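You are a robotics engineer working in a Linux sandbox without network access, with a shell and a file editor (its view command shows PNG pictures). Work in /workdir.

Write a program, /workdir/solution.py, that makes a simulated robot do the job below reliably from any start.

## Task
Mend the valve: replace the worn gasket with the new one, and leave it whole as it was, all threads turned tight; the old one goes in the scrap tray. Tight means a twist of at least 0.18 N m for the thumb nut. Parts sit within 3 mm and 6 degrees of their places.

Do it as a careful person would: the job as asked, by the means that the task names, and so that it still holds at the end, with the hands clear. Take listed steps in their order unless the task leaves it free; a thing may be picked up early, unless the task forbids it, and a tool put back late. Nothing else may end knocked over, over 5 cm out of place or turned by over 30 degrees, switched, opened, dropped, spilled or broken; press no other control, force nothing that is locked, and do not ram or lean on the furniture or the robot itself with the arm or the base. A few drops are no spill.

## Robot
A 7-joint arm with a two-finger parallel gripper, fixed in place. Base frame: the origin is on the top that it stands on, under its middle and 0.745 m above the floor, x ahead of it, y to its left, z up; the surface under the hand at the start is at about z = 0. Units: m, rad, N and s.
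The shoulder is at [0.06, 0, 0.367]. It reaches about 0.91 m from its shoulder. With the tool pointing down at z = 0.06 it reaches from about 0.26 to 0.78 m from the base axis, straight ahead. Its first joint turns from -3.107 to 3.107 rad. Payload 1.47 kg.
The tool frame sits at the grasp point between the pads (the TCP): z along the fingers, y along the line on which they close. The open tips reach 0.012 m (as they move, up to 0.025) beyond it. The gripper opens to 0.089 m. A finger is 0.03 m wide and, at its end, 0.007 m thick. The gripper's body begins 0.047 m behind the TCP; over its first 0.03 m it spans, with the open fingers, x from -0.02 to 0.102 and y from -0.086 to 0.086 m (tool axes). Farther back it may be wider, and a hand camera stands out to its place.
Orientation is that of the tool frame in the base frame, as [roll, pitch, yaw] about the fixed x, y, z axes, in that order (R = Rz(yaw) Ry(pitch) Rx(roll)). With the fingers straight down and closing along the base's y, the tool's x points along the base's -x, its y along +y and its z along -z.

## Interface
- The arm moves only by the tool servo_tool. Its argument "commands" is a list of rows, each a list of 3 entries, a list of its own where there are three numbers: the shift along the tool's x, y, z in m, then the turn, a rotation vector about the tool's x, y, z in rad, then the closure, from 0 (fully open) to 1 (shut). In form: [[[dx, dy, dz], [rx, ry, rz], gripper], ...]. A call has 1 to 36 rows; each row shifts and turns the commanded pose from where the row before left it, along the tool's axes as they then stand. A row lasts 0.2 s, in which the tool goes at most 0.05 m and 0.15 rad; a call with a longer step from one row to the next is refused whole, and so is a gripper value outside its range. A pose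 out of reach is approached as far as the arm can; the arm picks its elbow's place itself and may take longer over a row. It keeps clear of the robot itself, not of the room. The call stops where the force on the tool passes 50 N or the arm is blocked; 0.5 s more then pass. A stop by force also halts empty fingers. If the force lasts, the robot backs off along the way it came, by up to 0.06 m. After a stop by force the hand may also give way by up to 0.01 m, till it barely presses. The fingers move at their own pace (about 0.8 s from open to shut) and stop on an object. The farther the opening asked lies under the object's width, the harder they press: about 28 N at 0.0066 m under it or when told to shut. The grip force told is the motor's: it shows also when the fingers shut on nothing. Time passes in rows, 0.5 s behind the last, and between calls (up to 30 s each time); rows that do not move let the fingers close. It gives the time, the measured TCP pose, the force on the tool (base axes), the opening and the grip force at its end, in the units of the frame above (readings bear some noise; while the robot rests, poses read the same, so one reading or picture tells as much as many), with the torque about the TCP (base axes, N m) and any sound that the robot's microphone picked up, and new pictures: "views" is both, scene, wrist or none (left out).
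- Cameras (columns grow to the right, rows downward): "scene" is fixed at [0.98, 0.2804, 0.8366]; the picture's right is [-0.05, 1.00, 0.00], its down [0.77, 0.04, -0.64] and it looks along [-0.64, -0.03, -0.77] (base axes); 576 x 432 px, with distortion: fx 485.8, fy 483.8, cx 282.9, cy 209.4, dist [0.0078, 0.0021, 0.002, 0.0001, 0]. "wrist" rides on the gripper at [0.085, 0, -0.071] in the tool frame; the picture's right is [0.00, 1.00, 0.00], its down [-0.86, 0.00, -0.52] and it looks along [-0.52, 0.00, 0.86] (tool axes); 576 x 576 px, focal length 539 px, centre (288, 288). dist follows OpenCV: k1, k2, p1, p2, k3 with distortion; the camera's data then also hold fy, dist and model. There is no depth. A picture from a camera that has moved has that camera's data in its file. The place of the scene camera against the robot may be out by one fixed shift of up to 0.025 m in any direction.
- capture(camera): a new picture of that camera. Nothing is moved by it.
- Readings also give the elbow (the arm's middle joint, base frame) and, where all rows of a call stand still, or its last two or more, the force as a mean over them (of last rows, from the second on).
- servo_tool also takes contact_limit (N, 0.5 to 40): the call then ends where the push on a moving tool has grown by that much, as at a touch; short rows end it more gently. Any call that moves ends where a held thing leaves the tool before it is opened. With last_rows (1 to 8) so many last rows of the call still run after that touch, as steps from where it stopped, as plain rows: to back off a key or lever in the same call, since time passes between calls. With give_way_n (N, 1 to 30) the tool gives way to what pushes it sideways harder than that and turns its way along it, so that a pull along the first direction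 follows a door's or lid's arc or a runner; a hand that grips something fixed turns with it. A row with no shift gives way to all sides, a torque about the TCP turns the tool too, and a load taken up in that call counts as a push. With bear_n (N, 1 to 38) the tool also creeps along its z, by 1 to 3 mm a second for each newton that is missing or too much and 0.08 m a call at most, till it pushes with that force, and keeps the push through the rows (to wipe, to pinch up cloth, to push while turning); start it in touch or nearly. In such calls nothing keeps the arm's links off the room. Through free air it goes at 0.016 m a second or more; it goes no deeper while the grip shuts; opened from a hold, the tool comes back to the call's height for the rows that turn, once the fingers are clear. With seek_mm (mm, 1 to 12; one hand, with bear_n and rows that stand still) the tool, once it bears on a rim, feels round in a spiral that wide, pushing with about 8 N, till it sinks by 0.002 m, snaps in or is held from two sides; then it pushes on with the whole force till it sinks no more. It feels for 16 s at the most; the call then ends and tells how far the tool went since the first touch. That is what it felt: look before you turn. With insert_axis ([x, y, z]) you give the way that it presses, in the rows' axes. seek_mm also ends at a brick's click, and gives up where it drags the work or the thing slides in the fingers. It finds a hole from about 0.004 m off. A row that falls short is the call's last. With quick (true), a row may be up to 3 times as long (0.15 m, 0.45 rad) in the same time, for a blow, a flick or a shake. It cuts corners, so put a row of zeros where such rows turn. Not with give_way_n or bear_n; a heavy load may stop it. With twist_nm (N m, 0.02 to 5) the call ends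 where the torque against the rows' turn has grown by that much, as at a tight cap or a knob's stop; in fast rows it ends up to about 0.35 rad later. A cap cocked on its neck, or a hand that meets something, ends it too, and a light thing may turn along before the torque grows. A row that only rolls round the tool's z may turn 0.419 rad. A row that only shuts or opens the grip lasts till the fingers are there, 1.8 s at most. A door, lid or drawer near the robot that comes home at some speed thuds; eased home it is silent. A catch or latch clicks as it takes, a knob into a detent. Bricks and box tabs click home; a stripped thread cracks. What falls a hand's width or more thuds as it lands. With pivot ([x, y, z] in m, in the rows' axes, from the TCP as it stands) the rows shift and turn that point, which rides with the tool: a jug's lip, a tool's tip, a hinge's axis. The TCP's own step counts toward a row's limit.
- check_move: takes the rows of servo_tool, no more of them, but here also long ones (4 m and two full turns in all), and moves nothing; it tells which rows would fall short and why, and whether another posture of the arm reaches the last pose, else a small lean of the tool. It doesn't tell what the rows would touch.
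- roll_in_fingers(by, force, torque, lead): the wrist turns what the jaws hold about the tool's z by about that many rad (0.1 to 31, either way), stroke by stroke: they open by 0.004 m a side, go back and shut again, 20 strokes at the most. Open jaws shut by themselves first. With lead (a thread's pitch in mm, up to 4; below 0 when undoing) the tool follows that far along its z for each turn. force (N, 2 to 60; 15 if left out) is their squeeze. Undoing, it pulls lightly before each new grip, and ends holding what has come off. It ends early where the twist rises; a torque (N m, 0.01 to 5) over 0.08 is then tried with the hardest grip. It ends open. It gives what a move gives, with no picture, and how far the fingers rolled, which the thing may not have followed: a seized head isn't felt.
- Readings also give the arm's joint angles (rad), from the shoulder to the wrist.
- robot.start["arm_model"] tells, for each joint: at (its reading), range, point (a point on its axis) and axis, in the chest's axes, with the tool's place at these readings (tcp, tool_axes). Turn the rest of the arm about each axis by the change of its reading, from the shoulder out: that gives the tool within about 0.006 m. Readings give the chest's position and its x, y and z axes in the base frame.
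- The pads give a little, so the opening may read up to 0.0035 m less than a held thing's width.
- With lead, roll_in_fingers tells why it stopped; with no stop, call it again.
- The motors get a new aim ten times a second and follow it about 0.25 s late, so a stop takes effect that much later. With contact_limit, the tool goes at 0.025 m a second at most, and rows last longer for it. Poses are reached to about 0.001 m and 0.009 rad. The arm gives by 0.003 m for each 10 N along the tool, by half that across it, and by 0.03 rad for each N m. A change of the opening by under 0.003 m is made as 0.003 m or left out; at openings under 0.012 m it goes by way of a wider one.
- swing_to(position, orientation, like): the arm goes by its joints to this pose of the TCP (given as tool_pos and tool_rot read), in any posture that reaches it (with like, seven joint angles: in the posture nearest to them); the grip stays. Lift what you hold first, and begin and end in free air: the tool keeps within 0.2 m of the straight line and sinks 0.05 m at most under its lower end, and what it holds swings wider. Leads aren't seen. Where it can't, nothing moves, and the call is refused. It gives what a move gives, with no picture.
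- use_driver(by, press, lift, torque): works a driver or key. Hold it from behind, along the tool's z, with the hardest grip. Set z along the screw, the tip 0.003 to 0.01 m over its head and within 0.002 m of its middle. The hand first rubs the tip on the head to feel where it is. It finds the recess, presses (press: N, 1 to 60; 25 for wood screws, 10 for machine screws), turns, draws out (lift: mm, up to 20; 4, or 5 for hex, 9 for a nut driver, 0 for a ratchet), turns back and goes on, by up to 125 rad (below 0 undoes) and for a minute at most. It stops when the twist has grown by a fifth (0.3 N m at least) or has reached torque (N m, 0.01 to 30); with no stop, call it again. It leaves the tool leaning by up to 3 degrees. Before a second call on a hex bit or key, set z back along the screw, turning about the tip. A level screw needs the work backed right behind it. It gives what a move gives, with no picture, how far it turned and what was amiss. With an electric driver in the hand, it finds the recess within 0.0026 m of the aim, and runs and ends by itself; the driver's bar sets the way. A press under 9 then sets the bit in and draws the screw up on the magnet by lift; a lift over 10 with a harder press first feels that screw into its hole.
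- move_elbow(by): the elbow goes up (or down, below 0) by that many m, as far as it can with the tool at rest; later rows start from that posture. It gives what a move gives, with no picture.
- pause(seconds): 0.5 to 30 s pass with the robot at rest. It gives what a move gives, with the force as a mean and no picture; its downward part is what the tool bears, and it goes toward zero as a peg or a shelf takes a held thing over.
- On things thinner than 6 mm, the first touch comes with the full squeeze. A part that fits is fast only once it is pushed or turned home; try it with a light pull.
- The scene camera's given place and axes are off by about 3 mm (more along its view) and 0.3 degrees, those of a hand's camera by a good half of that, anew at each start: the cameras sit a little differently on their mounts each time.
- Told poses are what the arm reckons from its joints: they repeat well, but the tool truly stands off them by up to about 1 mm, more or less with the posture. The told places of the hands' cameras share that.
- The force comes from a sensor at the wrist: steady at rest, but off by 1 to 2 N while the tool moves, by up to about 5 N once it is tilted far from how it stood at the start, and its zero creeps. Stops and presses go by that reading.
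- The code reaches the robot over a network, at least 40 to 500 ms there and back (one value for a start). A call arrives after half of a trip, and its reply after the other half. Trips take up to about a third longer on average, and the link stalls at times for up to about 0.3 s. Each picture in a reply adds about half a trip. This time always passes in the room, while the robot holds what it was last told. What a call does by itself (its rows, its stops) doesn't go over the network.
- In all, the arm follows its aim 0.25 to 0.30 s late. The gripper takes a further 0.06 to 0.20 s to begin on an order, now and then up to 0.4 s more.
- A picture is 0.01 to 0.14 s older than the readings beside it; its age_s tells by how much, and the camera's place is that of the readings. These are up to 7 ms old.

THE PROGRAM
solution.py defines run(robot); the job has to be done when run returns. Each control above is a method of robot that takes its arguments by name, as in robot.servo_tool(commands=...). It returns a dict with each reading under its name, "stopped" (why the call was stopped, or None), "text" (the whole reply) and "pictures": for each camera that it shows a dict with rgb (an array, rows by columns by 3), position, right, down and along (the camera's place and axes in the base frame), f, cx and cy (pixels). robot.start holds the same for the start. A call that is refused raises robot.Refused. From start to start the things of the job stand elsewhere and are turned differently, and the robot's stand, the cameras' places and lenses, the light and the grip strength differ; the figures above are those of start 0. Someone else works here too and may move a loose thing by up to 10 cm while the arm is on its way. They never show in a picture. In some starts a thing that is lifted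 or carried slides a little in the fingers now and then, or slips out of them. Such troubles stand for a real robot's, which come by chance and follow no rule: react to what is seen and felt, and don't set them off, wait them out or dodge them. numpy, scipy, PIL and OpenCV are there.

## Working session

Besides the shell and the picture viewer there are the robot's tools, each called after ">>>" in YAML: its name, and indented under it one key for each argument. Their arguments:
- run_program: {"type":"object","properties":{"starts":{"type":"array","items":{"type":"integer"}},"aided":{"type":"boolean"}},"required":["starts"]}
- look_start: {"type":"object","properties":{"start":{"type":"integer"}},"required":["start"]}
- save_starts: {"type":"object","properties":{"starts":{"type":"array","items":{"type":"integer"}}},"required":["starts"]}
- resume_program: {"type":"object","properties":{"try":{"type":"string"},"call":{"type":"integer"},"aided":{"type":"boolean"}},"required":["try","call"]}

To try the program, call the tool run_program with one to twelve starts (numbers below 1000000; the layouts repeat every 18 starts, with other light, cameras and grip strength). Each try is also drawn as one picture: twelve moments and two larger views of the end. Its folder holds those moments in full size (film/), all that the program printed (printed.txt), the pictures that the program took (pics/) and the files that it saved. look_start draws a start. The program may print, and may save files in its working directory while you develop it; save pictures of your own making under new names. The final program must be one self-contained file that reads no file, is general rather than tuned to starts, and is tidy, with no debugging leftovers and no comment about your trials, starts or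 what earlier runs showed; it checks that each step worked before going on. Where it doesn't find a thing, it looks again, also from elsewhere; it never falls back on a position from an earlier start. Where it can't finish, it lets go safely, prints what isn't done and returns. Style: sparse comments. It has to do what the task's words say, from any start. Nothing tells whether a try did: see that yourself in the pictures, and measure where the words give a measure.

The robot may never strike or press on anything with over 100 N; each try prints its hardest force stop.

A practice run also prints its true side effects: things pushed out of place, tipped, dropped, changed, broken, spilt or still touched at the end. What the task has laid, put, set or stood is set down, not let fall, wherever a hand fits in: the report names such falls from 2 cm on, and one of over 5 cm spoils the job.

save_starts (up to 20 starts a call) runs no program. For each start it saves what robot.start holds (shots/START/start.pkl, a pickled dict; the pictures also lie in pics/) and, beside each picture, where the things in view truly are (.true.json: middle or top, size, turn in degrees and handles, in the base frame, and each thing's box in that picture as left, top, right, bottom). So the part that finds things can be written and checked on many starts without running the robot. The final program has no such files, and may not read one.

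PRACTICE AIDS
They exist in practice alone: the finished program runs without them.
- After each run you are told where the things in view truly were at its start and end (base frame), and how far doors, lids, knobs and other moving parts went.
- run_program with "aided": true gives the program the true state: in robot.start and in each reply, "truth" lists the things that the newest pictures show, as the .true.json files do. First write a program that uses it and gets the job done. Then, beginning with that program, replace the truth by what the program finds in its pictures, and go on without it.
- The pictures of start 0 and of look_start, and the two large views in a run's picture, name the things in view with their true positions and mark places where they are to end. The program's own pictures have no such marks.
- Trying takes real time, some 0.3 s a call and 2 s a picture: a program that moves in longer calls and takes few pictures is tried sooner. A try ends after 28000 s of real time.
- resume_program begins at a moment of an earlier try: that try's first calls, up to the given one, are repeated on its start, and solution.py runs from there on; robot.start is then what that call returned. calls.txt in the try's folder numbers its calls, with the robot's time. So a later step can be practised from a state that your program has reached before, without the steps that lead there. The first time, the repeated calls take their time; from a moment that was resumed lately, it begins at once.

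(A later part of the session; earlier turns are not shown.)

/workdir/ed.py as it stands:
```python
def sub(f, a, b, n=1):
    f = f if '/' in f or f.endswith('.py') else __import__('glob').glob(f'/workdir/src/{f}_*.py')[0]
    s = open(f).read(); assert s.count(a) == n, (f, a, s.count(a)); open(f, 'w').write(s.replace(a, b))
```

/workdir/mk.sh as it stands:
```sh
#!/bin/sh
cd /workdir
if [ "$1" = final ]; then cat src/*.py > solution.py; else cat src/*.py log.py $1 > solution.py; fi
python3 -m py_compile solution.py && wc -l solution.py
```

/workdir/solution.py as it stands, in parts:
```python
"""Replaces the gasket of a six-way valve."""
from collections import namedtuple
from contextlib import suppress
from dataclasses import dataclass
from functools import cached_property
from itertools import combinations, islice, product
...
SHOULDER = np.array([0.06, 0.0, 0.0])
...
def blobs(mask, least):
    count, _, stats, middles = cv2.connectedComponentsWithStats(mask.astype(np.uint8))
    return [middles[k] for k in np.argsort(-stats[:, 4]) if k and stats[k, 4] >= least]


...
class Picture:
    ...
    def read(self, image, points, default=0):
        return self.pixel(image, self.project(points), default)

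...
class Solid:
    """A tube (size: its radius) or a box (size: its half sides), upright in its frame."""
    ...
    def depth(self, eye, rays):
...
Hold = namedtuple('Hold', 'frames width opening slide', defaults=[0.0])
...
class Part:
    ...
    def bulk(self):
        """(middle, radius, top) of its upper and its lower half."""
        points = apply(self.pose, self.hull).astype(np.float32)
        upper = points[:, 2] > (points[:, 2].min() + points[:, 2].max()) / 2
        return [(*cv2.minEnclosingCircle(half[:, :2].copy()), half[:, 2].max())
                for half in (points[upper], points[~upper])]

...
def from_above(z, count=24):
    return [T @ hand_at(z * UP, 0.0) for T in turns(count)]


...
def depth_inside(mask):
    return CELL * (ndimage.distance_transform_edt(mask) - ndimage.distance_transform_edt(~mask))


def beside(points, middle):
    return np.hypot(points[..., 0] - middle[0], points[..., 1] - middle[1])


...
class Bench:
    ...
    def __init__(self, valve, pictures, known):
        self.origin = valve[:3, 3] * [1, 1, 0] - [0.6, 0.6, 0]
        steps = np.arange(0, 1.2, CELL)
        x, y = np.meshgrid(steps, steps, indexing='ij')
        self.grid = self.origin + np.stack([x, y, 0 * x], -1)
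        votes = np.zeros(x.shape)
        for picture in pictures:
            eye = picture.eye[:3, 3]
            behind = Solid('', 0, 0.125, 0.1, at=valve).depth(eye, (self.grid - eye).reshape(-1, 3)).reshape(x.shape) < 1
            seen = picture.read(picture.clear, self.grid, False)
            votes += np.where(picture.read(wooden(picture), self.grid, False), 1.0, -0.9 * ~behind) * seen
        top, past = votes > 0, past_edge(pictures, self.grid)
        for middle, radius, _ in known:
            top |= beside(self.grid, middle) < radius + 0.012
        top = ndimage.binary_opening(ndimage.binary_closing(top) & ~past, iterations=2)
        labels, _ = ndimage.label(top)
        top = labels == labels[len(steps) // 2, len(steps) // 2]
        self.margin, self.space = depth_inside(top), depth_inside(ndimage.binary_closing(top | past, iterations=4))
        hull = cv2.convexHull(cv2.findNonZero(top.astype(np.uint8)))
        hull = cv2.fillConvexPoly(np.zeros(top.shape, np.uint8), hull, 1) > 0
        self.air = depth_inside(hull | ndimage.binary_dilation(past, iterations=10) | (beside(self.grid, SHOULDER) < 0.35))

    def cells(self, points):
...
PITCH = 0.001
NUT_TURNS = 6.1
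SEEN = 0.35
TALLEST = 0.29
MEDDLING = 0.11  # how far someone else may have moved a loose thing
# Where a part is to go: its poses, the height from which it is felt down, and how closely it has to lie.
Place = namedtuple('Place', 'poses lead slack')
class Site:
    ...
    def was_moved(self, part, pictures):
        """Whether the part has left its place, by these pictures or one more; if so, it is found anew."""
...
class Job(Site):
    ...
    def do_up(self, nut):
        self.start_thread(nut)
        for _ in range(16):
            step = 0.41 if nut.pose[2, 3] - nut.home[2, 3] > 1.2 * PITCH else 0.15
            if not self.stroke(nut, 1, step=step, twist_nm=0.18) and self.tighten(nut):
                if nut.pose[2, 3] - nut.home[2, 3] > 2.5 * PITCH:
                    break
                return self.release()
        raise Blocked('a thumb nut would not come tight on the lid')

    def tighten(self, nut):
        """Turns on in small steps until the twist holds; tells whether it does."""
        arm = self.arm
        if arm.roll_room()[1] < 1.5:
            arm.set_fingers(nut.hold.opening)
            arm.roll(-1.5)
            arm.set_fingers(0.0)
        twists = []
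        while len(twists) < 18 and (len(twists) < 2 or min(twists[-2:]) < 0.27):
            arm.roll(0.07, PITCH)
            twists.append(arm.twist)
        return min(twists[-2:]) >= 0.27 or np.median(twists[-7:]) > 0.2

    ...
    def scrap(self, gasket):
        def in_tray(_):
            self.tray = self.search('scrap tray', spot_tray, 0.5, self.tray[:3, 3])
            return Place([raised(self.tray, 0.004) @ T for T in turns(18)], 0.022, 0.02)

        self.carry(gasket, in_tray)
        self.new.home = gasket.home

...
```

```bash
cd /workdir; for s in 100 101 105 113; do echo "== $s"; awk '/CARRY washer/{f=1} /CARRY lid/{if(f)exit} f' runs/048_start$s/log.txt | grep -E "CARRY|RAISE|found|see |hand |  put" | cut -c1-215 | tail -14; done; echo; grep -E "CARRY|RAISE|found|turned" runs/048_start113/log.txt | cut -c1-200 | head -32
```

```text
== 100
332  823.3   see washer #81 [0.62] shift 0.6 [294.3, 344.1, 93.9] [-0.1, 0.0, 44.5] | true [0.294, 0.344, 0.097] yaw 40.0 tilt 0 err [0.3, 0.1, -0.1] dyaw 4.5
335  826.6   hand washer #82 [0.39, 0.45] chg [-0.7, -0.8, -0.4] [0.1, -0.2, 0.0] w 0.0316 27.9 | true [0.295, 0.344, 0.097] yaw 38.0 tilt 0 err [-0.6, -1.0, -0.4] dyaw 6.5
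340  840.2   hand washer #83 [0.79, 0.82] chg [-0.2, -0.2, -0.3] [0.1, -0.0, -0.0] w 0.0316 27.2 | true [0.445, 0.403, 0.015] yaw 14.0 tilt 0 err [-1.4, -0.3, -0.3] dyaw 6.0
342  844.1   put [443.8, 402.5, -0.7] [0.1, -0.1, 20.0] home [294.4, 343.0, 93.6] [-0.1, -0.2, 44.5] q [0.852, 0.796, -0.042, 1.833, 0.058, 0.511, 0.162]
345  847.0   see washer #84 [0.87] shift 0.7 [444.3, 402.9, -0.7] [0.1, -0.1, 20.0] | true [0.445, 0.403, 0.003] yaw 14.0 tilt 0 err [-0.7, -0.1, -0.7] dyaw 6.0
357  869.9   found #87 [0.0, 0.0, 0.0, 0.0] [444.8, 403.2, 0.0] [0.0, -0.0, 44.5] lean 0 | true [0.445, 0.403, 0.003] yaw 14.0 tilt 0 err [-0.2, 0.2, 0.0] dyaw 30.5
357  869.9 CARRY washer
360  878.2   see washer #91 [0.87] shift 0.6 [444.4, 403.1, -0.4] [0.0, -0.0, 44.5] | true [0.445, 0.403, 0.003] yaw 14.0 tilt 0 err [-0.6, 0.1, -0.4] dyaw 30.5
362  880.9   see washer #92 [0.85] shift 0.7 [443.9, 402.8, -0.7] [0.0, -0.0, 44.5] | true [0.445, 0.403, 0.003] yaw 14.0 tilt 0 err [-1.1, -0.2, -0.7] dyaw 30.5
365  884.0   hand washer #93 [0.7, 0.7] chg [-0.4, -0.5, -0.2] [0.0, -0.1, 0.0] w 0.0323 28.6 | true [0.445, 0.403, 0.003] yaw 13.0 tilt 0 err [-1.0, -0.9, -0.9] dyaw 31.5
370  891.7   hand washer #94 [0.84, 0.89] chg [0.0, -0.0, -0.0] [0.1, 0.2, -0.0] w 0.0323 27.9 | true [0.295, 0.345, 0.163] yaw 43.0 tilt 0 err [-0.2, -1.0, -1.1] dyaw 31.6
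375  898.9   hand washer #95 [0.32, 0.8] chg [-0.8, 0.5, 0.8] [6.3, 13.4, 0.0] w 0.0321 27.4 | true [0.295, 0.345, 0.163] yaw 38.0 tilt 17 err [-0.5, -0.9, -0.3] dyaw 36.6
378  910.8   put [292.8, 343.5, 94.1] [-0.1, 0.1, 74.6] home [294.3, 343.9, 94.9] [-0.1, 0.0, 44.5] q [0.948, 0.18, -0.024, 2.669, -0.356, 0.038, 0.241]
381  914.1   see washer #96 [0.68] shift 0.5 [292.4, 343.5, 93.8] [-0.1, 0.1, 74.6] | true [0.292, 0.344, 0.097] yaw 38.0 tilt 0 err [0.4, -0.5, -0.2] dyaw 36.6
== 101
368 1025.8   see washer #92 [0.69] shift 1.1 [500.8, -115.3, 94.3] [-0.2, 0.0, 0.5] | true [0.501, -0.116, 0.097] yaw 5.0 tilt 0 err [-0.2, 0.7, 0.3] dyaw -4.5
370 1029.2   see washer #93 [0.62] shift 1.1 [500.0, -115.5, 93.6] [-0.2, 0.0, 0.5] | true [0.501, -0.116, 0.097] yaw 5.0 tilt 0 err [-1.0, 0.5, -0.4] dyaw -4.5
373 1033.4   hand washer #94 [0.45, 0.45] chg [-0.8, -0.2, -0.5] [-0.1, -0.2, -0.0] w 0.0323 27.9 | true [0.501, -0.116, 0.097] yaw 3.0 tilt 0 err [-1.8, 0.1, -0.5] dyaw -2.5
378 1048.4   hand washer #95 [0.76, 0.8] chg [-0.2, 0.0, -0.3] [0.0, 0.0, 0.0] w 0.0317 28.4 | true [0.66, -0.096, 0.015] yaw 6.0 tilt 0 err [-0.9, 0.9, -0.4] dyaw -6.0
380 1053.4   put [660.1, -95.3, -0.6] [-0.0, 0.2, 0.0] home [499.2, -115.9, 93.5] [-0.2, -0.2, 0.5] q [-0.623, 1.049, 0.579, 1.531, -0.733, 0.791, 0.52]
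383 1056.8   see washer #96 [0.89] shift 0.6 [659.6, -94.9, -0.7] [-0.0, 0.2, 0.0] | true [0.661, -0.095, 0.003] yaw 7.0 tilt 0 err [-1.4, 0.1, -0.7] dyaw -7.0
395 1083.0   found #99 [0.0, 0.0, 0.0, 0.0] [660.2, -95.1, 0.0] [0.0, -0.0, 0.5] lean 0 | true [0.661, -0.095, 0.003] yaw 7.0 tilt 0 err [-0.8, -0.1, -0.0] dyaw -6.5
395 1083.0 CARRY washer
398 1091.7   see washer #103 [0.91] shift 0.5 [660.0, -94.9, -0.4] [0.0, -0.0, 0.5] | true [0.661, -0.095, 0.003] yaw 7.0 tilt 0 err [-1.0, 0.1, -0.4] dyaw -6.5
400 1095.1   see washer #104 [0.89] shift 0.3 [659.8, -94.8, -0.6] [0.0, -0.0, 0.5] | true [0.661, -0.095, 0.003] yaw 7.0 tilt 0 err [-1.2, 0.2, -0.6] dyaw -6.5
403 1099.0   hand washer #105 [0.76, 0.77] chg [-0.4, -0.1, -0.2] [0.0, 0.0, -0.0] w 0.0317 27.6 | true [0.661, -0.095, 0.003] yaw 7.0 tilt 0 err [-1.7, -0.0, -0.9] dyaw -6.5
408 1108.1   hand washer #106 [0.92, 0.93] chg [-0.0, -0.0, -0.0] [0.1, 0.0, -0.0] w 0.0317 27.9 | true [0.501, -0.116, 0.163] yaw 7.0 tilt 0 err [-1.5, 0.6, -1.2] dyaw -6.5
411 1120.5   put [500.1, -115.2, 93.3] [0.0, -0.2, 0.5] home [499.8, -115.4, 94.8] [-0.2, 0.0, 0.5] q [-1.058, 0.466, 0.777, 2.274, -0.585, 0.6, 0.412]
414 1123.9   see washer #107 [0.68] shift 0.3 [500.4, -115.2, 93.2] [0.0, -0.2, 0.5] | true [0.502, -0.116, 0.097] yaw 7.0 tilt 0 err [-1.6, 0.8, -0.8] dyaw -6.5
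== 105
322  792.6   see washer #79 [0.72] shift 0.9 [499.9, 85.4, 94.0] [-0.1, 0.3, -0.3] | true [0.501, 0.086, 0.097] yaw -6.0 tilt 0 err [-1.1, -0.6, 0.0] dyaw 5.7
324  795.4   see washer #80 [0.68] shift 0.7 [499.7, 85.1, 93.4] [-0.1, 0.3, -0.3] | true [0.501, 0.086, 0.097] yaw -6.0 tilt 0 err [-1.3, -0.9, -0.6] dyaw 5.7
327  799.3   hand washer #81 [0.43, 0.54] chg [-2.2, -0.8, -2.5] [-0.3, 2.7, -0.0] w 0.0317 27.9 | true [0.501, 0.086, 0.097] yaw -6.0 tilt 0 err [-3.4, -1.5, -3.3] dyaw 5.8
332  813.1   hand washer #82 [0.77, 0.78] chg [-0.2, -0.0, -0.2] [0.1, -0.5, -0.0] w 0.0317 27.8 | true [0.613, 0.207, 0.02] yaw -6.0 tilt 3 err [-3.2, -2.2, -4.1] dyaw 6.0
334  817.4   put [609.1, 204.2, -3.2] [0.2, 0.1, 0.0] home [497.4, 84.5, 90.7] [-0.3, 3.1, -0.2] q [-0.14, 0.976, 0.562, 1.684, -0.789, 0.679, 0.583]
337  820.5   see washer #83 [0.81] shift 1.4 [610.3, 204.7, -2.5] [0.2, 0.1, 0.0] | true [0.612, 0.206, 0.003] yaw -7.0 tilt 0 err [-1.7, -1.3, -2.5] dyaw 7.0
349  843.7   found #86 [0.0, 0.0, 0.0, 0.0] [611.5, 205.0, 0.0] [0.0, -0.0, -0.3] lean 0 | true [0.612, 0.206, 0.003] yaw -7.0 tilt 0 err [-0.5, -1.0, -0.0] dyaw 6.7
349  843.7 CARRY washer
352  851.8   see washer #90 [0.83] shift 0.6 [611.7, 204.7, -0.5] [0.0, -0.0, -0.3] | true [0.612, 0.206, 0.003] yaw -7.0 tilt 0 err [-0.3, -1.3, -0.5] dyaw 6.7
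354  854.6   see washer #91 [0.81] shift 0.6 [611.3, 204.5, -0.9] [0.0, -0.0, -0.3] | true [0.612, 0.206, 0.003] yaw -7.0 tilt 0 err [-0.7, -1.5, -0.9] dyaw 6.7
357  857.9   hand washer #92 [0.77, 0.78] chg [-0.5, -0.6, -0.3] [0.0, -0.0, 0.0] w 0.0312 27.9 | true [0.612, 0.205, 0.003] yaw -8.0 tilt 0 err [-1.2, -1.1, -1.4] dyaw 7.7
362  865.6   hand washer #93 [0.89, 0.92] chg [-0.1, -0.0, -0.1] [-0.1, 0.2, -0.0] w 0.0312 28.0 | true [0.5, 0.086, 0.163] yaw -8.0 tilt 1 err [-0.9, -1.1, -1.2] dyaw 7.6
365  876.9   put [499.3, 84.9, 92.3] [-0.1, 0.0, -0.3] home [499.3, 84.9, 94.4] [-0.1, 0.3, -0.3] q [-0.618, 0.443, 0.78, 2.306, -0.585, 0.586, 0.361]
368  879.7   see washer #94 [0.68] shift 0.4 [499.5, 85.2, 92.4] [-0.1, 0.0, -0.3] | true [0.501, 0.086, 0.097] yaw -8.0 tilt 0 err [-1.5, -0.8, -1.6] dyaw 7.7
== 113
393 1035.4   see washer #94 [0.69] shift 0.5 [238.5, -188.3, 94.5] [-0.1, 0.1, -45.0] | true [0.238, -0.188, 0.097] yaw -68.0 tilt 0 err [0.5, -0.3, 0.5] dyaw 23.0
395 1038.6   see washer #95 [0.66] shift 0.7 [238.4, -187.8, 93.9] [-0.1, 0.1, -45.0] | true [0.238, -0.188, 0.097] yaw -68.0 tilt 0 err [0.4, 0.2, -0.1] dyaw 23.0
398 1042.6   hand washer #96 [0.44, 0.44] chg [-0.3, 0.1, -0.6] [-0.1, -0.2, 0.0] w 0.0335 28.5 | true [0.238, -0.188, 0.097] yaw -68.0 tilt 0 err [0.3, 0.6, -0.5] dyaw 23.0
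403 1057.2   hand washer #97 [0.75, 0.74] chg [-0.2, 0.1, -0.2] [0.1, 0.2, 0.0] w 0.0335 28.3 | true [0.317, -0.328, 0.015] yaw -43.0 tilt 0 err [-0.6, 1.0, -0.8] dyaw 22.7
405 1061.7   put [316.9, -327.7, -0.9] [-0.0, 0.3, -19.8] home [238.3, -187.4, 93.5] [-0.2, -0.1, -45.0] q [-0.319, 0.623, -0.469, 2.335, 0.855, 0.358, -0.663]
408 1064.8   see washer #98 [0.84] shift 0.3 [317.1, -328.0, -0.9] [-0.0, 0.3, -19.8] | true [0.317, -0.329, 0.003] yaw -43.0 tilt 0 err [0.1, 1.0, -0.9] dyaw 23.2
420 1089.5   found #101 [0.0, 0.0, 0.0, 0.0] [316.5, -328.7, 0.0] [0.0, -0.0, -45.0] lean 0 | true [0.317, -0.329, 0.003] yaw -43.0 tilt 0 err [-0.5, 0.3, -0.0] dyaw -2.0
420 1089.5 CARRY washer
423 1098.4   see washer #105 [0.86] shift 0.9 [317.3, -328.4, -0.2] [0.0, -0.0, -45.0] | true [0.317, -0.329, 0.003] yaw -43.0 tilt 0 err [0.3, 0.6, -0.2] dyaw -2.0
425 1101.6   see washer #106 [0.84] shift 0.5 [317.2, -327.9, -0.5] [0.0, -0.0, -45.0] | true [0.317, -0.329, 0.003] yaw -43.0 tilt 0 err [0.2, 1.1, -0.5] dyaw -2.0
428 1105.4   hand washer #107 [0.73, 0.71] chg [-0.4, 0.6, -0.5] [0.1, -0.0, 0.0] w 0.034 28.0 | true [0.317, -0.328, 0.003] yaw -43.0 tilt 0 err [0.3, 0.7, -0.8] dyaw -2.1
433 1114.1   hand washer #108 [0.89, 0.85] chg [0.0, 0.0, 0.0] [-0.0, 0.0, 0.0] w 0.034 27.9 | true [0.238, -0.189, 0.162] yaw -72.0 tilt 0 err [0.5, 0.8, -0.4] dyaw -2.8
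436 1126.9   put [238.1, -188.1, 93.5] [0.0, 0.0, -75.0] home [238.1, -188.4, 94.9] [-0.1, 0.1, -45.0] q [-0.052, -0.272, -0.932, 2.965, -0.581, 0.401, 0.887]
439 1130.0   see washer #109 [0.65] shift 0.2 [237.9, -188.2, 93.6] [0.0, 0.0, -75.0] | true [0.238, -0.189, 0.097] yaw -73.0 tilt 0 err [-0.1, 0.8, -0.4] dyaw -2.0

 24   77.7 CARRY handle
 46  135.1 CARRY thumb nut
 88  260.8 CARRY thumb nut
130  390.8 CARRY thumb nut
175  538.8 CARRY lid
196  593.3 CARRY rotor
217  641.7 CARRY worn gasket
238  696.6 CARRY new gasket
256  729.7 CARRY rotor
279  783.4 CARRY washer
312  859.5   found #70 [0.0, 0.0, 0.0, 0.0] [317.5, -329.3, 0.0] [0.0, -0.0, -45.0] lean 0 | true [0.317, -0.329, 0.003] yaw -42.0 tilt 0 err [0.5, -0.3, 0.0] dyaw -3.0
312  859.5 CARRY washer
331  895.1 RAISE CRAMPED a pose is out of reach
336  908.3 RAISE BLOCKED the arm was stopped on its way
349  935.4   found #80 [0.93] [319.0, -330.1, 0.0] [0.0, -0.0, -45.0] lean 0 | true [0.319, -0.33, 0.003] yaw -40.0 tilt 0 err [0.0, -0.1, 0.0] dyaw -5.0
387 1013.6 CARRY washer
420 1089.5   found #101 [0.0, 0.0, 0.0, 0.0] [316.5, -328.7, 0.0] [0.0, -0.0, -45.0] lean 0 | true [0.317, -0.329, 0.003] yaw -43.0 tilt 0 err [-0.5, 0.3, -0.0] dyaw -2.0
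420 1089.5 CARRY washer
439 1130.0 CARRY lid
458 1172.4 CARRY thumb nut
498 1290.9 CARRY thumb nut
539 1418.3 CARRY thumb nut
585 1572.9 CARRY handle
595 1593.7 RAISE LOST a part slipped out of the fingers
610 1624.3   found #132 [0.05, 0.0] [417.1, -198.2, 19.3] [-55.5, -1.9, -39.6] lean 104 | true [0.427, -0.185, 0.015] yaw -37.0 tilt 106 err [0.5, 0.2, 0.0] dyaw -2.6
625 1682.0   turned [295.6, -381.6, 13.5] [-52.2, -0.3, 130.2] lean 66 hand [-0.98  0.45  0.03  1.68  0.   -0.6  -0.  ]
635 1708.8   found #139 [0.0, 0.0] [253.2, -416.2, 36.8] [-0.7, 0.5, -157.7] lean 179 
649 1764.4 RAISE LOST a part slipped out of the fingers
662 1795.2   found #149 [0.2, 0.0] [284.5, -388.7, 35.0] [-0.5, -0.2, 95.0] lean 179 
679 1858.1   turned [308.3, -380.2, 14.6] [57.3, -0.0, -50.0] lean 88 hand [-0.96  0.45  0.03 -1.48  0.    0.9  -0.  ]
689 1884.2   found #156 [0.96] [303.0, -384.1, 19.8] [55.4, -0.3, -49.3] lean 105 | true [0.29, -0.394, 0.015] yaw -50.0 tilt 106 err [0.1, -1.1, 0.3] dyaw 0.7
709 1965.9   turned [314.0, -373.3, 3.6] [15.5, -0.4, -50.2] lean 16 hand [-0.96  0.45  0.03 -1.49  0.    0.96 -0.  ]
```

```bash
cd /workdir && awk '$1>=322 && $1<=340' runs/048_start113/log.txt | cut -c1-300; sed -n 328,338p runs/048_start113/calls.txt | cut -c1-260
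```

```text
324  884.7     at [-0.81  0.26  0.19  0.03  0.  ] over 0.19 [-0.4  -0.54 -0.5   2.94 -0.38  0.72  0.24]
325  884.7   hand washer #77 [0.84, 0.86] chg [0.1, -0.0, 0.1] [0.0, 0.1, -0.0] w 0.034 28.2 | true [0.238, -0.189, 0.162] yaw -42.0 tilt 0 err [-0.2, 0.9, -0.6] dyaw -2.9
327  888.9     servo_tool {'contact_limit': 4} z 0.1742 F [-0.2, 0.6, -0.8] T 0.02 w 0.034 [] stopped in row 8: touch; cp now lies on the row's line, as far along as the tool got
328  891.4     servo_tool {'contact_limit': 8} z 0.1682 F [-0.4, 0.4, 0.0] T 0.02 w 0.034 [] stopped in row 9: touch; cp now lies on the row's line, as far along as the tool got
330  893.0   hand washer #78 [0.28, 0.9] chg [-0.7, -0.1, 2.1] [-0.4, 22.6, 0.0] w 0.034 28.0 | true [0.238, -0.189, 0.163] yaw -41.0 tilt 27 err [0.5, -0.4, 0.7] dyaw -3.9
331  895.1     servo_tool {'contact_limit': 15} z 0.1803 F [0.0, 0.3, -0.7] T 0.0 w 0.034 ["out of reach, approached as far as the arm can: row 3 (row 3: the arm would meet the robot's body; short by 0.002 m and 0.07 rad)"] 
331  895.1 RAISE CRAMPED a pose is out of reach
334  906.3     at [-0.91  0.41  0.04  0.13  0.41] over 0.20 [ 1.83 -0.6  -2.74  2.68  0.25 -0.52 -0.47]
335  906.3   hand washer #79 [0.82, 0.84] chg [-0.1, 0.0, -0.4] [-0.1, 0.1, -0.0] w 0.034 27.5 | true [0.317, -0.328, 0.021] yaw -41.0 tilt 4 err [0.8, -0.3, 1.3] dyaw -4.0
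336  908.3     servo_tool {'contact_limit': 15} z 0.042 F [-1.4, 2.7, 10.8] T -0.13 w 0.034 [] stopped in row 2: touch; cp now lies on the row's line, as far along as the tool got
336  908.3 RAISE BLOCKED the arm was stopped on its way
337  909.3     servo_tool {'contact_limit': 4} z 0.0422 F [-0.9, 1.1, 3.0] T -0.01 w 0.034 [] stopped in row 1: touch; cp now lies on the row's line, as far along as the tool got
339  912.6 FIND washer
328 891.4 s servo_tool
329 893.0 s servo_tool
330 893.3 s capture
331 895.1 s servo_tool
332 896.4 s servo_tool
333 899.0 s servo_tool
334 906.3 s servo_tool
335 906.6 s capture
336 908.3 s servo_tool
337 909.3 s servo_tool
338 910.7 s servo_tool
```

```bash
cd /workdir && cat > /tmp/e51.py <<'EOF'
import sys; sys.path.append('/workdir')
from ed import sub
sub('d', "Hold(from_above(0.027), 0.034, 0.048)", "Hold(from_above(0.027), 0.033, 0.048)")
sub('g', """        if self.was_moved(self.worn, []):
            self.scrap(self.worn)
""", """        self.was_moved(self.worn, [])
        self.scrap(self.worn)
""")
EOF
python3 /tmp/e51.py; ./mk.sh final; awk 'length>120{print FILENAME": "FNR": "length}' src/*.py; python3 -m pyflakes solution.py 2>&1 | head; python3 - <<'EOF'
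import ast, re, collections
src = open('/workdir/solution.py').read()
tree = ast.parse(src)
names = collections.Counter(re.findall(r'[A-Za-z_][A-Za-z_0-9]*', src))
defs = set()
for n in ast.walk(tree):
    if isinstance(n, (ast.FunctionDef, ast.ClassDef)): defs.add(n.name)
    if isinstance(n, ast.Name) and isinstance(n.ctx, ast.Store): defs.add(n.id)
    if isinstance(n, ast.Attribute) and isinstance(n.ctx, ast.Store): defs.add(n.attr)
    if isinstance(n, ast.alias): defs.add(n.asname or n.name)
    if isinstance(n, ast.arg): defs.add(n.arg)
print([d for d in defs if names[d] < 2])
for f in ast.walk(tree):
    if isinstance(f, ast.FunctionDef):
        st = {n.id for n in ast.walk(f) if isinstance(n, ast.Name) and isinstance(n.ctx, ast.Store)} | {a.arg for a in f.args.args}
        ld = {n.id for n in ast.walk(f) if isinstance(n, ast.Name) and isinstance(n.ctx, ast.Load)}
        if st - ld - {'_', 'self'}: print(f.name, st - ld - {'_', 'self'})
EOF
grep -n "#" solution.py | cut -c1-150
```

```text
1611 solution.py
src/f_bench.py: 84: 121
src/f_bench.py: 96: 123
python3.13: No module named pyflakes
['__post_init__']
blobs {'count'}
18:ARM_LENGTH = 0.695  # from the shoulder to the wrist, with a little to spare
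23:# Low points of the hand in the tool frame: finger roots, body, camera, the box on its back, and wrist.
124:# Boxes round a finger: half width, inner and outer face from the pad, end from the tip.
219:    if name == 'black':  # shadows on the bench keep its warm hue
554:# Poses of the hand or of the pads on a part; slide is how far the fingers come in from beyond its top.
564:    ring: tuple  # height, inner and outer radius of what shows from above
565:    fold: int  # how many turns of its outline look alike, 0 if all do
566:    lead: float  # how far above its seat it first meets the valve
568:    pinch_holds: tuple = ()  # for turning it over; a gasket has no upside
569:    spare_holds: tuple = ()  # for getting it out of a corner as it stands
570:    tipped: list = None  # its shape once it has fallen over
571:    marks: tuple = ()  # details that help to tell its sides apart
574:    held: np.ndarray = None  # its pose in the hand
575:    habit: np.ndarray = None  # the grip by which it was taken off
877:LEANING = [hand_at(0.04 * UP, 0.0, tilt) for tilt in (-0.5, 1.0)]  # as far as the hand can lean over the bench
1018:MEDDLING = 0.11  # how far someone else may have moved a loose thing
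1019:# Where a part is to go: its poses, the height from which it is felt down, and how closely it has to lie.
1269:        self.gape = FULL_OPEN  # the opening that lets go of what was last gripped
1270:        self.origin = None  # the place from which the load was taken
1271:        self.target = None  # the pose that the hand was last making for
1272:        self.tried = []  # poses of the hand that did not lead to the goal
```

```bash
cd /workdir && grep -l "crack" runs/*/log.txt | head; cat > /tmp/e52.py <<'EOF'
import sys; sys.path.append('/workdir')
from ed import sub
sub('b', "count, _, stats, middles =", "_, _, stats, middles =")
sub('f', """            behind = Solid('', 0, 0.125, 0.1, at=valve).depth(eye, (self.grid - eye).reshape(-1, 3)).reshape(x.shape) < 1
""", """            behind = bulk.depth(eye, (self.grid - eye).reshape(-1, 3)).reshape(x.shape) < 1
""")
sub('f', "        votes = np.zeros(x.shape)\n", "        votes, bulk = np.zeros(x.shape), Solid('', 0, 0.125, 0.1, at=valve)\n")
sub('f', """        self.air = depth_inside(hull | ndimage.binary_dilation(past, iterations=10) | (beside(self.grid, SHOULDER) < 0.35))
""", """        round_robot = beside(self.grid, SHOULDER) < 0.35
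        self.air = depth_inside(hull | ndimage.binary_dilation(past, iterations=10) | round_robot)
""")
sub('g', "NUT_TURNS = 6.1\nSEEN = 0.35\nTALLEST = 0.29\n", "NUT_TURNS = 6.1\nTIGHT = 0.18\nSEEN = 0.35  # the least share of an outline that has to show\nTALLEST = 0.29  # above everything on the bench\n")
sub('g', "step=step, twist_nm=0.18)", "step=step, twist_nm=TIGHT)")
sub('g', '''        """Turns on in small steps until the twist holds; tells whether it does."""''', '''        """Turns on in small steps until the twist holds with a margin; tells whether it does."""''')
sub('g', "min(twists[-2:]) < 0.27):", "min(twists[-2:]) < 1.5 * TIGHT):")
sub('g', "return min(twists[-2:]) >= 0.27 or np.median(twists[-7:]) > 0.2", "return min(twists[-2:]) >= 1.5 * TIGHT or np.median(twists[-7:]) > 1.12 * TIGHT")
sub('a', '"""Replaces the gasket of a six-way valve."""', '''"""Replaces the gasket of a six-way valve.

Parts are found by fitting their outlines to the hand camera's pictures, and are set down by feel.
Poses are 4 x 4 matrices in the base frame; units are m, rad, N and N m.
"""''')
EOF
python3 /tmp/e52.py; python3 -c "print(1.5*0.18, 0.27>=1.5*0.18)"; ./mk.sh final; awk 'length>120{print FILENAME": "FNR": "length}' solution.py; grep -nE "open\(|pickle|truth|print" solution.py; cp solution.py /tmp/final_049.py; cp -r src /tmp/src_049
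```

```text
0.27 True
1617 solution.py
1616:        print(f'Stopped: {reason}. Not done: {", ".join(name for name, *_ in steps)}.')
```

>>> run_program:
  starts: [216,217,218,219,220,221,222,223,224]

```text
start 216: the program ran to its end; ended at 1181 s after 437 calls; force stops 0; side effects: none; picture: runs/049_start216/film.png
truly, at the start (base frame, m): new gasket middle [0.493, 0.31, 0.005], turned -9.0 degrees; valve rotor middle [0.329, 0.308, 0.106], turned 45.0 degrees; valve lid middle [0.319, 0.317, 0.1], turned 45.0 degrees; thumb nut middle [0.275, 0.361, 0.095], turned 45.0 degrees; thumb nut middle [0.309, 0.234, 0.096], turned 45.0 degrees; thumb nut middle [0.402, 0.327, 0.096], turned 45.0 degrees; valve handle middle [0.329, 0.308, 0.145], turned 45.0 degrees; valve scrap top [0.627, 0.421, 0.004], turned -52.0 degrees; leaflet middle [0.194, 0.542, 0.133], turned 30.0 degrees
truly, at the end (base frame, m): valve rotor middle [0.33, 0.308, 0.106], turned 44.0 degrees; valve lid middle [0.319, 0.318, 0.1], turned 45.0 degrees; thumb nut middle [0.275, 0.361, 0.096], turned -121.0 degrees; thumb nut middle [0.309, 0.234, 0.096], turned -117.0 degrees; thumb nut middle [0.402, 0.327, 0.096], turned 67.0 degrees; valve handle middle [0.33, 0.308, 0.145], turned 45.0 degrees; worn gasket middle [0.626, 0.423, 0.009], turned 136.0 degrees; valve scrap top [0.627, 0.422, 0.004], turned -52.0 degrees; leaflet middle [0.194, 0.542, 0.133], turned 30.0 degrees

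start 217: the program ran to its end; ended at 1166 s after 442 calls; force stops 0; side effects: none; picture: runs/049_start217/film.png
truly, at the start (base frame, m): new gasket middle [0.381, 0.471, 0.005], turned -51.0 degrees; valve lid middle [0.213, 0.353, 0.1], turned 45.0 degrees; thumb nut middle [0.169, 0.397, 0.095], turned 45.0 degrees; thumb nut middle [0.203, 0.269, 0.096], turned 45.0 degrees; thumb nut middle [0.296, 0.363, 0.096], turned 45.0 degrees; valve handle middle [0.223, 0.343, 0.145], turned 45.0 degrees; valve scrap top [0.435, 0.647, 0.004], turned 45.0 degrees
truly, at the end (base frame, m): valve lid middle [0.213, 0.353, 0.1], turned 45.0 degrees; thumb nut middle [0.169, 0.397, 0.096], turned -115.0 degrees; thumb nut middle [0.203, 0.269, 0.096], turned 134.0 degrees; thumb nut middle [0.296, 0.363, 0.096], turned -114.0 degrees; valve handle middle [0.223, 0.343, 0.145], turned 45.0 degrees; worn gasket middle [0.437, 0.648, 0.009], turned 148.0 degrees; valve scrap top [0.435, 0.647, 0.004], turned 45.0 degrees

start 218: the program ran to its end; ended at 1379 s after 492 calls; force stops 0; side effects: none; picture: runs/049_start218/film.png
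truly, at the start (base frame, m): new gasket middle [0.266, 0.534, 0.005], turned 135.0 degrees; valve lid middle [0.213, 0.353, 0.1], turned 45.0 degrees; thumb nut middle [0.169, 0.397, 0.095], turned 45.0 degrees; thumb nut middle [0.203, 0.269, 0.096], turned 45.0 degrees; thumb nut middle [0.296, 0.363, 0.096], turned 45.0 degrees; valve handle middle [0.223, 0.343, 0.145], turned 45.0 degrees; valve scrap top [0.435, 0.647, 0.004], turned 45.0 degrees
truly, at the end (base frame, m): valve lid middle [0.213, 0.352, 0.1], turned 45.0 degrees; thumb nut middle [0.169, 0.397, 0.096], turned -117.0 degrees; thumb nut middle [0.203, 0.269, 0.096], turned 133.0 degrees; thumb nut middle [0.296, 0.363, 0.096], turned 63.0 degrees; valve handle middle [0.223, 0.343, 0.145], turned 45.0 degrees; worn gasket middle [0.437, 0.65, 0.009], turned 148.0 degrees; valve scrap top [0.435, 0.648, 0.004], turned 45.0 degrees

start 219: the program ran to its end; ended at 1250 s after 445 calls; force stops 0; side effects: none; picture: runs/049_start219/film.png
truly, at the start (base frame, m): new gasket middle [0.386, 0.32, 0.005], turned -60.0 degrees; valve rotor middle [0.223, 0.272, 0.106], turned 45.0 degrees; valve lid middle [0.213, 0.282, 0.1], turned 45.0 degrees; thumb nut middle [0.169, 0.326, 0.095], turned 45.0 degrees; thumb nut middle [0.203, 0.199, 0.096], turned 45.0 degrees; thumb nut middle [0.296, 0.292, 0.096], turned 45.0 degrees; valve handle middle [0.223, 0.272, 0.145], turned 45.0 degrees; valve scrap top [0.435, 0.576, 0.004], turned 45.0 degrees; leaflet middle [-0.02, 0.464, 0.133], turned 31.0 degrees
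truly, at the end (base frame, m): valve lid middle [0.213, 0.282, 0.1], turned 45.0 degrees; thumb nut middle [0.169, 0.326, 0.096], turned -159.0 degrees; thumb nut middle [0.203, 0.199, 0.096], turned 69.0 degrees; thumb nut middle [0.296, 0.292, 0.096], turned 93.0 degrees; valve handle middle [0.223, 0.273, 0.145], turned 45.0 degrees; worn gasket middle [0.436, 0.58, 0.009], turned 142.0 degrees; valve scrap top [0.435, 0.577, 0.004], turned 45.0 degrees

start 220: the program ran to its end; ended at 1136 s after 460 calls; force stops 0; side effects: none; picture: runs/049_start220/film.png
truly, at the start (base frame, m): new gasket middle [0.459, 0.361, 0.005], turned 85.0 degrees; valve rotor middle [0.258, 0.308, 0.106], turned 45.0 degrees; valve lid middle [0.248, 0.317, 0.1], turned 45.0 degrees; thumb nut middle [0.204, 0.361, 0.095], turned 45.0 degrees; thumb nut middle [0.238, 0.234, 0.096], turned 45.0 degrees; thumb nut middle [0.332, 0.327, 0.096], turned 45.0 degrees; valve handle middle [0.258, 0.308, 0.145], turned 45.0 degrees; valve scrap top [0.47, 0.612, 0.004], turned 45.0 degrees
truly, at the end (base frame, m): valve rotor middle [0.259, 0.307, 0.106], turned 46.0 degrees; valve lid middle [0.249, 0.317, 0.1], turned 45.0 degrees; thumb nut middle [0.204, 0.361, 0.096], turned 159.0 degrees; thumb nut middle [0.238, 0.234, 0.096], turned 26.0 degrees; thumb nut middle [0.332, 0.327, 0.096], turned 51.0 degrees; valve handle middle [0.259, 0.307, 0.145], turned 45.0 degrees; worn gasket middle [0.47, 0.612, 0.009], turned 148.0 degrees; valve scrap top [0.47, 0.612, 0.004], turned 45.0 degrees

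start 221: the program ran to its end; ended at 1409 s after 524 calls; force stops 1, the hardest at 52 N; side effects: none; picture: runs/049_start221/film.png
truly, at the start (base frame, m): new gasket middle [0.383, -0.334, 0.005], turned 57.0 degrees; valve lid middle [0.247, -0.178, 0.1], turned -45.0 degrees; thumb nut middle [0.291, -0.134, 0.095], turned -45.0 degrees; thumb nut middle [0.164, -0.168, 0.096], turned -45.0 degrees; thumb nut middle [0.257, -0.261, 0.096], turned -45.0 degrees; valve handle middle [0.237, -0.187, 0.145], turned -45.0 degrees; valve scrap top [0.541, -0.399, 0.004], turned -45.0 degrees; leaflet middle [0.426, 0.045, 0.133], turned -54.0 degrees
truly, at the end (base frame, m): valve lid middle [0.247, -0.177, 0.1], turned -45.0 degrees; thumb nut middle [0.291, -0.134, 0.096], turned 146.0 degrees; thumb nut middle [0.164, -0.168, 0.096], turned -81.0 degrees; thumb nut middle [0.257, -0.261, 0.096], turned -1.0 degrees; valve handle middle [0.237, -0.188, 0.145], turned -45.0 degrees; worn gasket middle [0.54, -0.398, 0.009], turned 42.0 degrees; valve scrap top [0.541, -0.4, 0.004], turned -45.0 degrees

start 222: the program ran to its end; ended at 1172 s after 438 calls; force stops 0; side effects: none; picture: runs/049_start222/film.png
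truly, at the start (base frame, m): new gasket middle [0.204, 0.383, 0.005], turned 159.0 degrees; valve lid middle [0.284, 0.282, 0.1], turned 45.0 degrees; thumb nut middle [0.24, 0.326, 0.095], turned 45.0 degrees; thumb nut middle [0.274, 0.199, 0.096], turned 45.0 degrees; thumb nut middle [0.367, 0.292, 0.096], turned 45.0 degrees; valve handle middle [0.293, 0.272, 0.145], turned 45.0 degrees; valve scrap top [0.506, 0.576, 0.004], turned 45.0 degrees
truly, at the end (base frame, m): valve lid middle [0.284, 0.281, 0.1], turned 45.0 degrees; thumb nut middle [0.24, 0.326, 0.096], turned -121.0 degrees; thumb nut middle [0.274, 0.199, 0.096], turned 135.0 degrees; thumb nut middle [0.367, 0.292, 0.096], turned 57.0 degrees; valve handle middle [0.294, 0.272, 0.145], turned 46.0 degrees; worn gasket middle [0.506, 0.576, 0.009], turned 142.0 degrees; valve scrap top [0.506, 0.576, 0.004], turned 45.0 degrees

start 223: the program ran to its end; ended at 1172 s after 467 calls; force stops 0; side effects: none; picture: runs/049_start223/film.png
truly, at the start (base frame, m): new gasket middle [0.383, 0.368, 0.005], turned 11.0 degrees; valve lid middle [0.213, 0.282, 0.1], turned 45.0 degrees; thumb nut middle [0.169, 0.326, 0.095], turned 45.0 degrees; thumb nut middle [0.203, 0.199, 0.096], turned 45.0 degrees; thumb nut middle [0.296, 0.292, 0.096], turned 45.0 degrees; valve handle middle [0.223, 0.272, 0.145], turned 45.0 degrees; valve scrap top [0.435, 0.576, 0.004], turned 45.0 degrees
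truly, at the end (base frame, m): valve lid middle [0.213, 0.282, 0.1], turned 45.0 degrees; thumb nut middle [0.169, 0.326, 0.096], turned -111.0 degrees; thumb nut middle [0.203, 0.199, 0.096], turned 93.0 degrees; thumb nut middle [0.296, 0.292, 0.096], turned 93.0 degrees; valve handle middle [0.223, 0.273, 0.145], turned 45.0 degrees; worn gasket middle [0.435, 0.576, 0.009], turned 148.0 degrees; valve scrap top [0.435, 0.576, 0.004], turned 45.0 degrees

start 224: the program ran to its end; ended at 1407 s after 482 calls; force stops 0; side effects: none; picture: runs/049_start224/film.png
truly, at the start (base frame, m): new gasket middle [0.463, -0.026, 0.005], turned 171.0 degrees; valve rotor middle [0.3, 0.085, 0.106], turned 0.0 degrees; valve lid middle [0.3, 0.099, 0.1], turned 0.0 degrees; thumb nut middle [0.3, 0.161, 0.095], turned 0.0 degrees; thumb nut middle [0.234, 0.047, 0.096], turned 0.0 degrees; thumb nut middle [0.366, 0.047, 0.096], turned 0.0 degrees; valve handle middle [0.3, 0.085, 0.145], turned 0.0 degrees; valve scrap top [0.665, 0.15, 0.004], turned 0.0 degrees; leaflet middle [0.421, 0.4, 0.133], turned -14.0 degrees
truly, at the end (base frame, m): valve rotor middle [0.3, 0.085, 0.106], turned -1.0 degrees; valve lid middle [0.3, 0.099, 0.1], turned 0.0 degrees; thumb nut middle [0.3, 0.161, 0.096], turned 63.0 degrees; thumb nut middle [0.234, 0.047, 0.096], turned 174.0 degrees; thumb nut middle [0.366, 0.047, 0.096], turned -171.0 degrees; valve handle middle [0.3, 0.085, 0.145], turned 0.0 degrees; worn gasket middle [0.666, 0.152, 0.009], turned 100.0 degrees; valve scrap top [0.665, 0.15, 0.004], turned 0.0 degrees
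```

```bash
cd /workdir; ls runs/049_start221 runs/049_start221/film; cat runs/049_start2*/printed.txt; head -5 runs/049_start221/calls.txt; grep -v -E "servo_tool$|capture$" runs/049_start221/calls.txt | head -20; ls runs/049_start221/pics | grep png | wc -l; ls runs/049_start221/pics | grep png | tr '\n' ' '
```

```text
runs/049_start221:
calls.txt
film
film.png
pics
printed.txt
solution.py

runs/049_start221/film:
00_0s.png
01_33s.png
02_97s.png
03_147s.png
04_217s.png
05_302s.png
06_479s.png
07_673s.png
08_842s.png
09_988s.png
10_1215s.png
11_1409s.png
1 0.2 s capture
2 4.1 s servo_tool
3 5.3 s servo_tool
4 6.4 s servo_tool
5 10.9 s swing_to
5 10.9 s swing_to
138 416.4 s swing_to
261 728.9 s swing_to
441 1199.5 s swing_to
104
000_scene.png 000_wrist.png 001_scene.png 011_wrist.png 014_wrist.png 016_wrist.png 019_wrist.png 024_wrist.png 027_wrist.png 030_wrist.png 034_wrist.png 038_wrist.png 042_wrist.png 047_wrist.png 049_wrist.png 053_wrist.png 060_wrist.png 066_wrist.png 069_wrist.png 074_wrist.png 076_wrist.png 079_wrist.png 110_wrist.png 116_wrist.png 119_wrist.png 123_wrist.png 125_wrist.png 129_wrist.png 160_wrist.png 165_wrist.png 168_wrist.png 178_wrist.png 180_wrist.png 183_wrist.png 210_wrist.png 215_wrist.png 219_wrist.png 222_wrist.png 224_wrist.png 227_wrist.png 233_wrist.png 238_wrist.png 241_wrist.png 245_wrist.png 247_wrist.png 250_wrist.png 255_wrist.png 260_wrist.png 264_wrist.png 267_wrist.png 269_wrist.png 272_wrist.png 278_wrist.png 283_wrist.png 286_wrist.png 288_wrist.png 291_wrist.png 296_wrist.png 302_wrist.png 310_wrist.png 312_wrist.png 315_wrist.png 321_wrist.png 326_wrist.png 327_wrist.png 330_wrist.png 332_wrist.png 335_wrist.png 341_wrist.png 347_wrist.png 350_wrist.png 352_wrist.png 357_wrist.png 361_wrist.png 363_wrist.png 365_wrist.png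 368_wrist.png 370_wrist.png 373_wrist.png 378_wrist.png 410_wrist.png 412_wrist.png 415_wrist.png 421_wrist.png 432_wrist.png 435_wrist.png 438_wrist.png 442_wrist.png 445_wrist.png 447_wrist.png 450_wrist.png 460_wrist.png 501_wrist.png 503_wrist.png 506_wrist.png 511_wrist.png 549_wrist.png 551_wrist.png 555_wrist.png 560_wrist.png 565_wrist.png 575_wrist.png 576_wrist.png 579_wrist.png 
```

View /workdir/runs/049_start221/film.png

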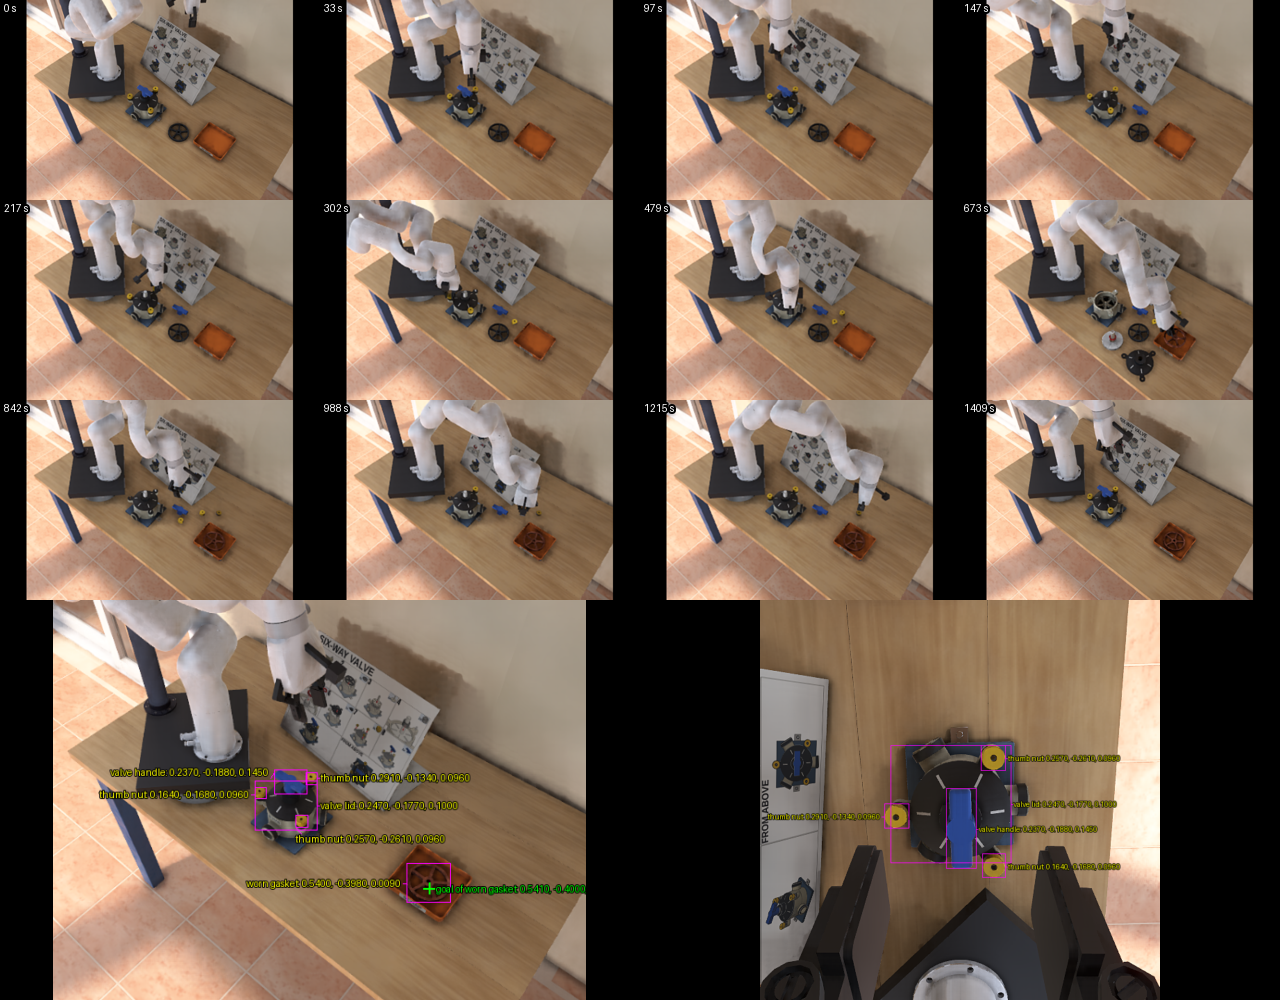

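```bash
cd /workdir && ./mk.sh
```

```text
1716 solution.py
```

>>> run_program:
  starts: [221,224]
  aided: true

```text
start 221: the program ran to its end; ended at 1277 s after 463 calls; force stops 0; side effects: none; picture: runs/050_start221/film.png
truly, at the start (base frame, m): new gasket middle [0.383, -0.334, 0.005], turned 57.0 degrees; valve lid middle [0.247, -0.178, 0.1], turned -45.0 degrees; thumb nut middle [0.291, -0.134, 0.095], turned -45.0 degrees; thumb nut middle [0.164, -0.168, 0.096], turned -45.0 degrees; thumb nut middle [0.257, -0.261, 0.096], turned -45.0 degrees; valve handle middle [0.237, -0.187, 0.145], turned -45.0 degrees; valve scrap top [0.541, -0.399, 0.004], turned -45.0 degrees; leaflet middle [0.426, 0.045, 0.133], turned -54.0 degrees
truly, at the end (base frame, m): valve lid middle [0.247, -0.178, 0.1], turned -45.0 degrees; thumb nut middle [0.291, -0.134, 0.096], turned 109.0 degrees; thumb nut middle [0.164, -0.168, 0.096], turned 175.0 degrees; thumb nut middle [0.257, -0.261, 0.096], turned 2.0 degrees; valve handle middle [0.237, -0.187, 0.145], turned -45.0 degrees; worn gasket middle [0.539, -0.399, 0.009], turned 42.0 degrees; valve scrap top [0.541, -0.4, 0.004], turned -45.0 degrees
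463 1276.8 END cpu 28 {'UNTWIST': 4, 'CRAMPED': 2}

start 224: the program ran to its end; ended at 1435 s after 493 calls; force stops 0; side effects: none; picture: runs/050_start224/film.png
truly, at the start (base frame, m): new gasket middle [0.463, -0.026, 0.005], turned 171.0 degrees; valve rotor middle [0.3, 0.085, 0.106], turned 0.0 degrees; valve lid middle [0.3, 0.099, 0.1], turned 0.0 degrees; thumb nut middle [0.3, 0.161, 0.095], turned 0.0 degrees; thumb nut middle [0.234, 0.047, 0.096], turned 0.0 degrees; thumb nut middle [0.366, 0.047, 0.096], turned 0.0 degrees; valve handle middle [0.3, 0.085, 0.145], turned 0.0 degrees; valve scrap top [0.665, 0.15, 0.004], turned 0.0 degrees; leaflet middle [0.421, 0.4, 0.133], turned -14.0 degrees
truly, at the end (base frame, m): valve rotor middle [0.3, 0.085, 0.106], turned -1.0 degrees; valve lid middle [0.301, 0.099, 0.1], turned 0.0 degrees; thumb nut middle [0.3, 0.161, 0.096], turned -46.0 degrees; thumb nut middle [0.234, 0.047, 0.096], turned 82.0 degrees; thumb nut middle [0.366, 0.047, 0.096], turned -175.0 degrees; valve handle middle [0.3, 0.085, 0.145], turned 0.0 degrees; worn gasket middle [0.667, 0.15, 0.009], turned 100.0 degrees; valve scrap top [0.665, 0.15, 0.004], turned 0.0 degrees
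493 1434.4 END cpu 30 {'FIND': 1, 'UNTWIST': 4, 'CRAMPED': 1}
```

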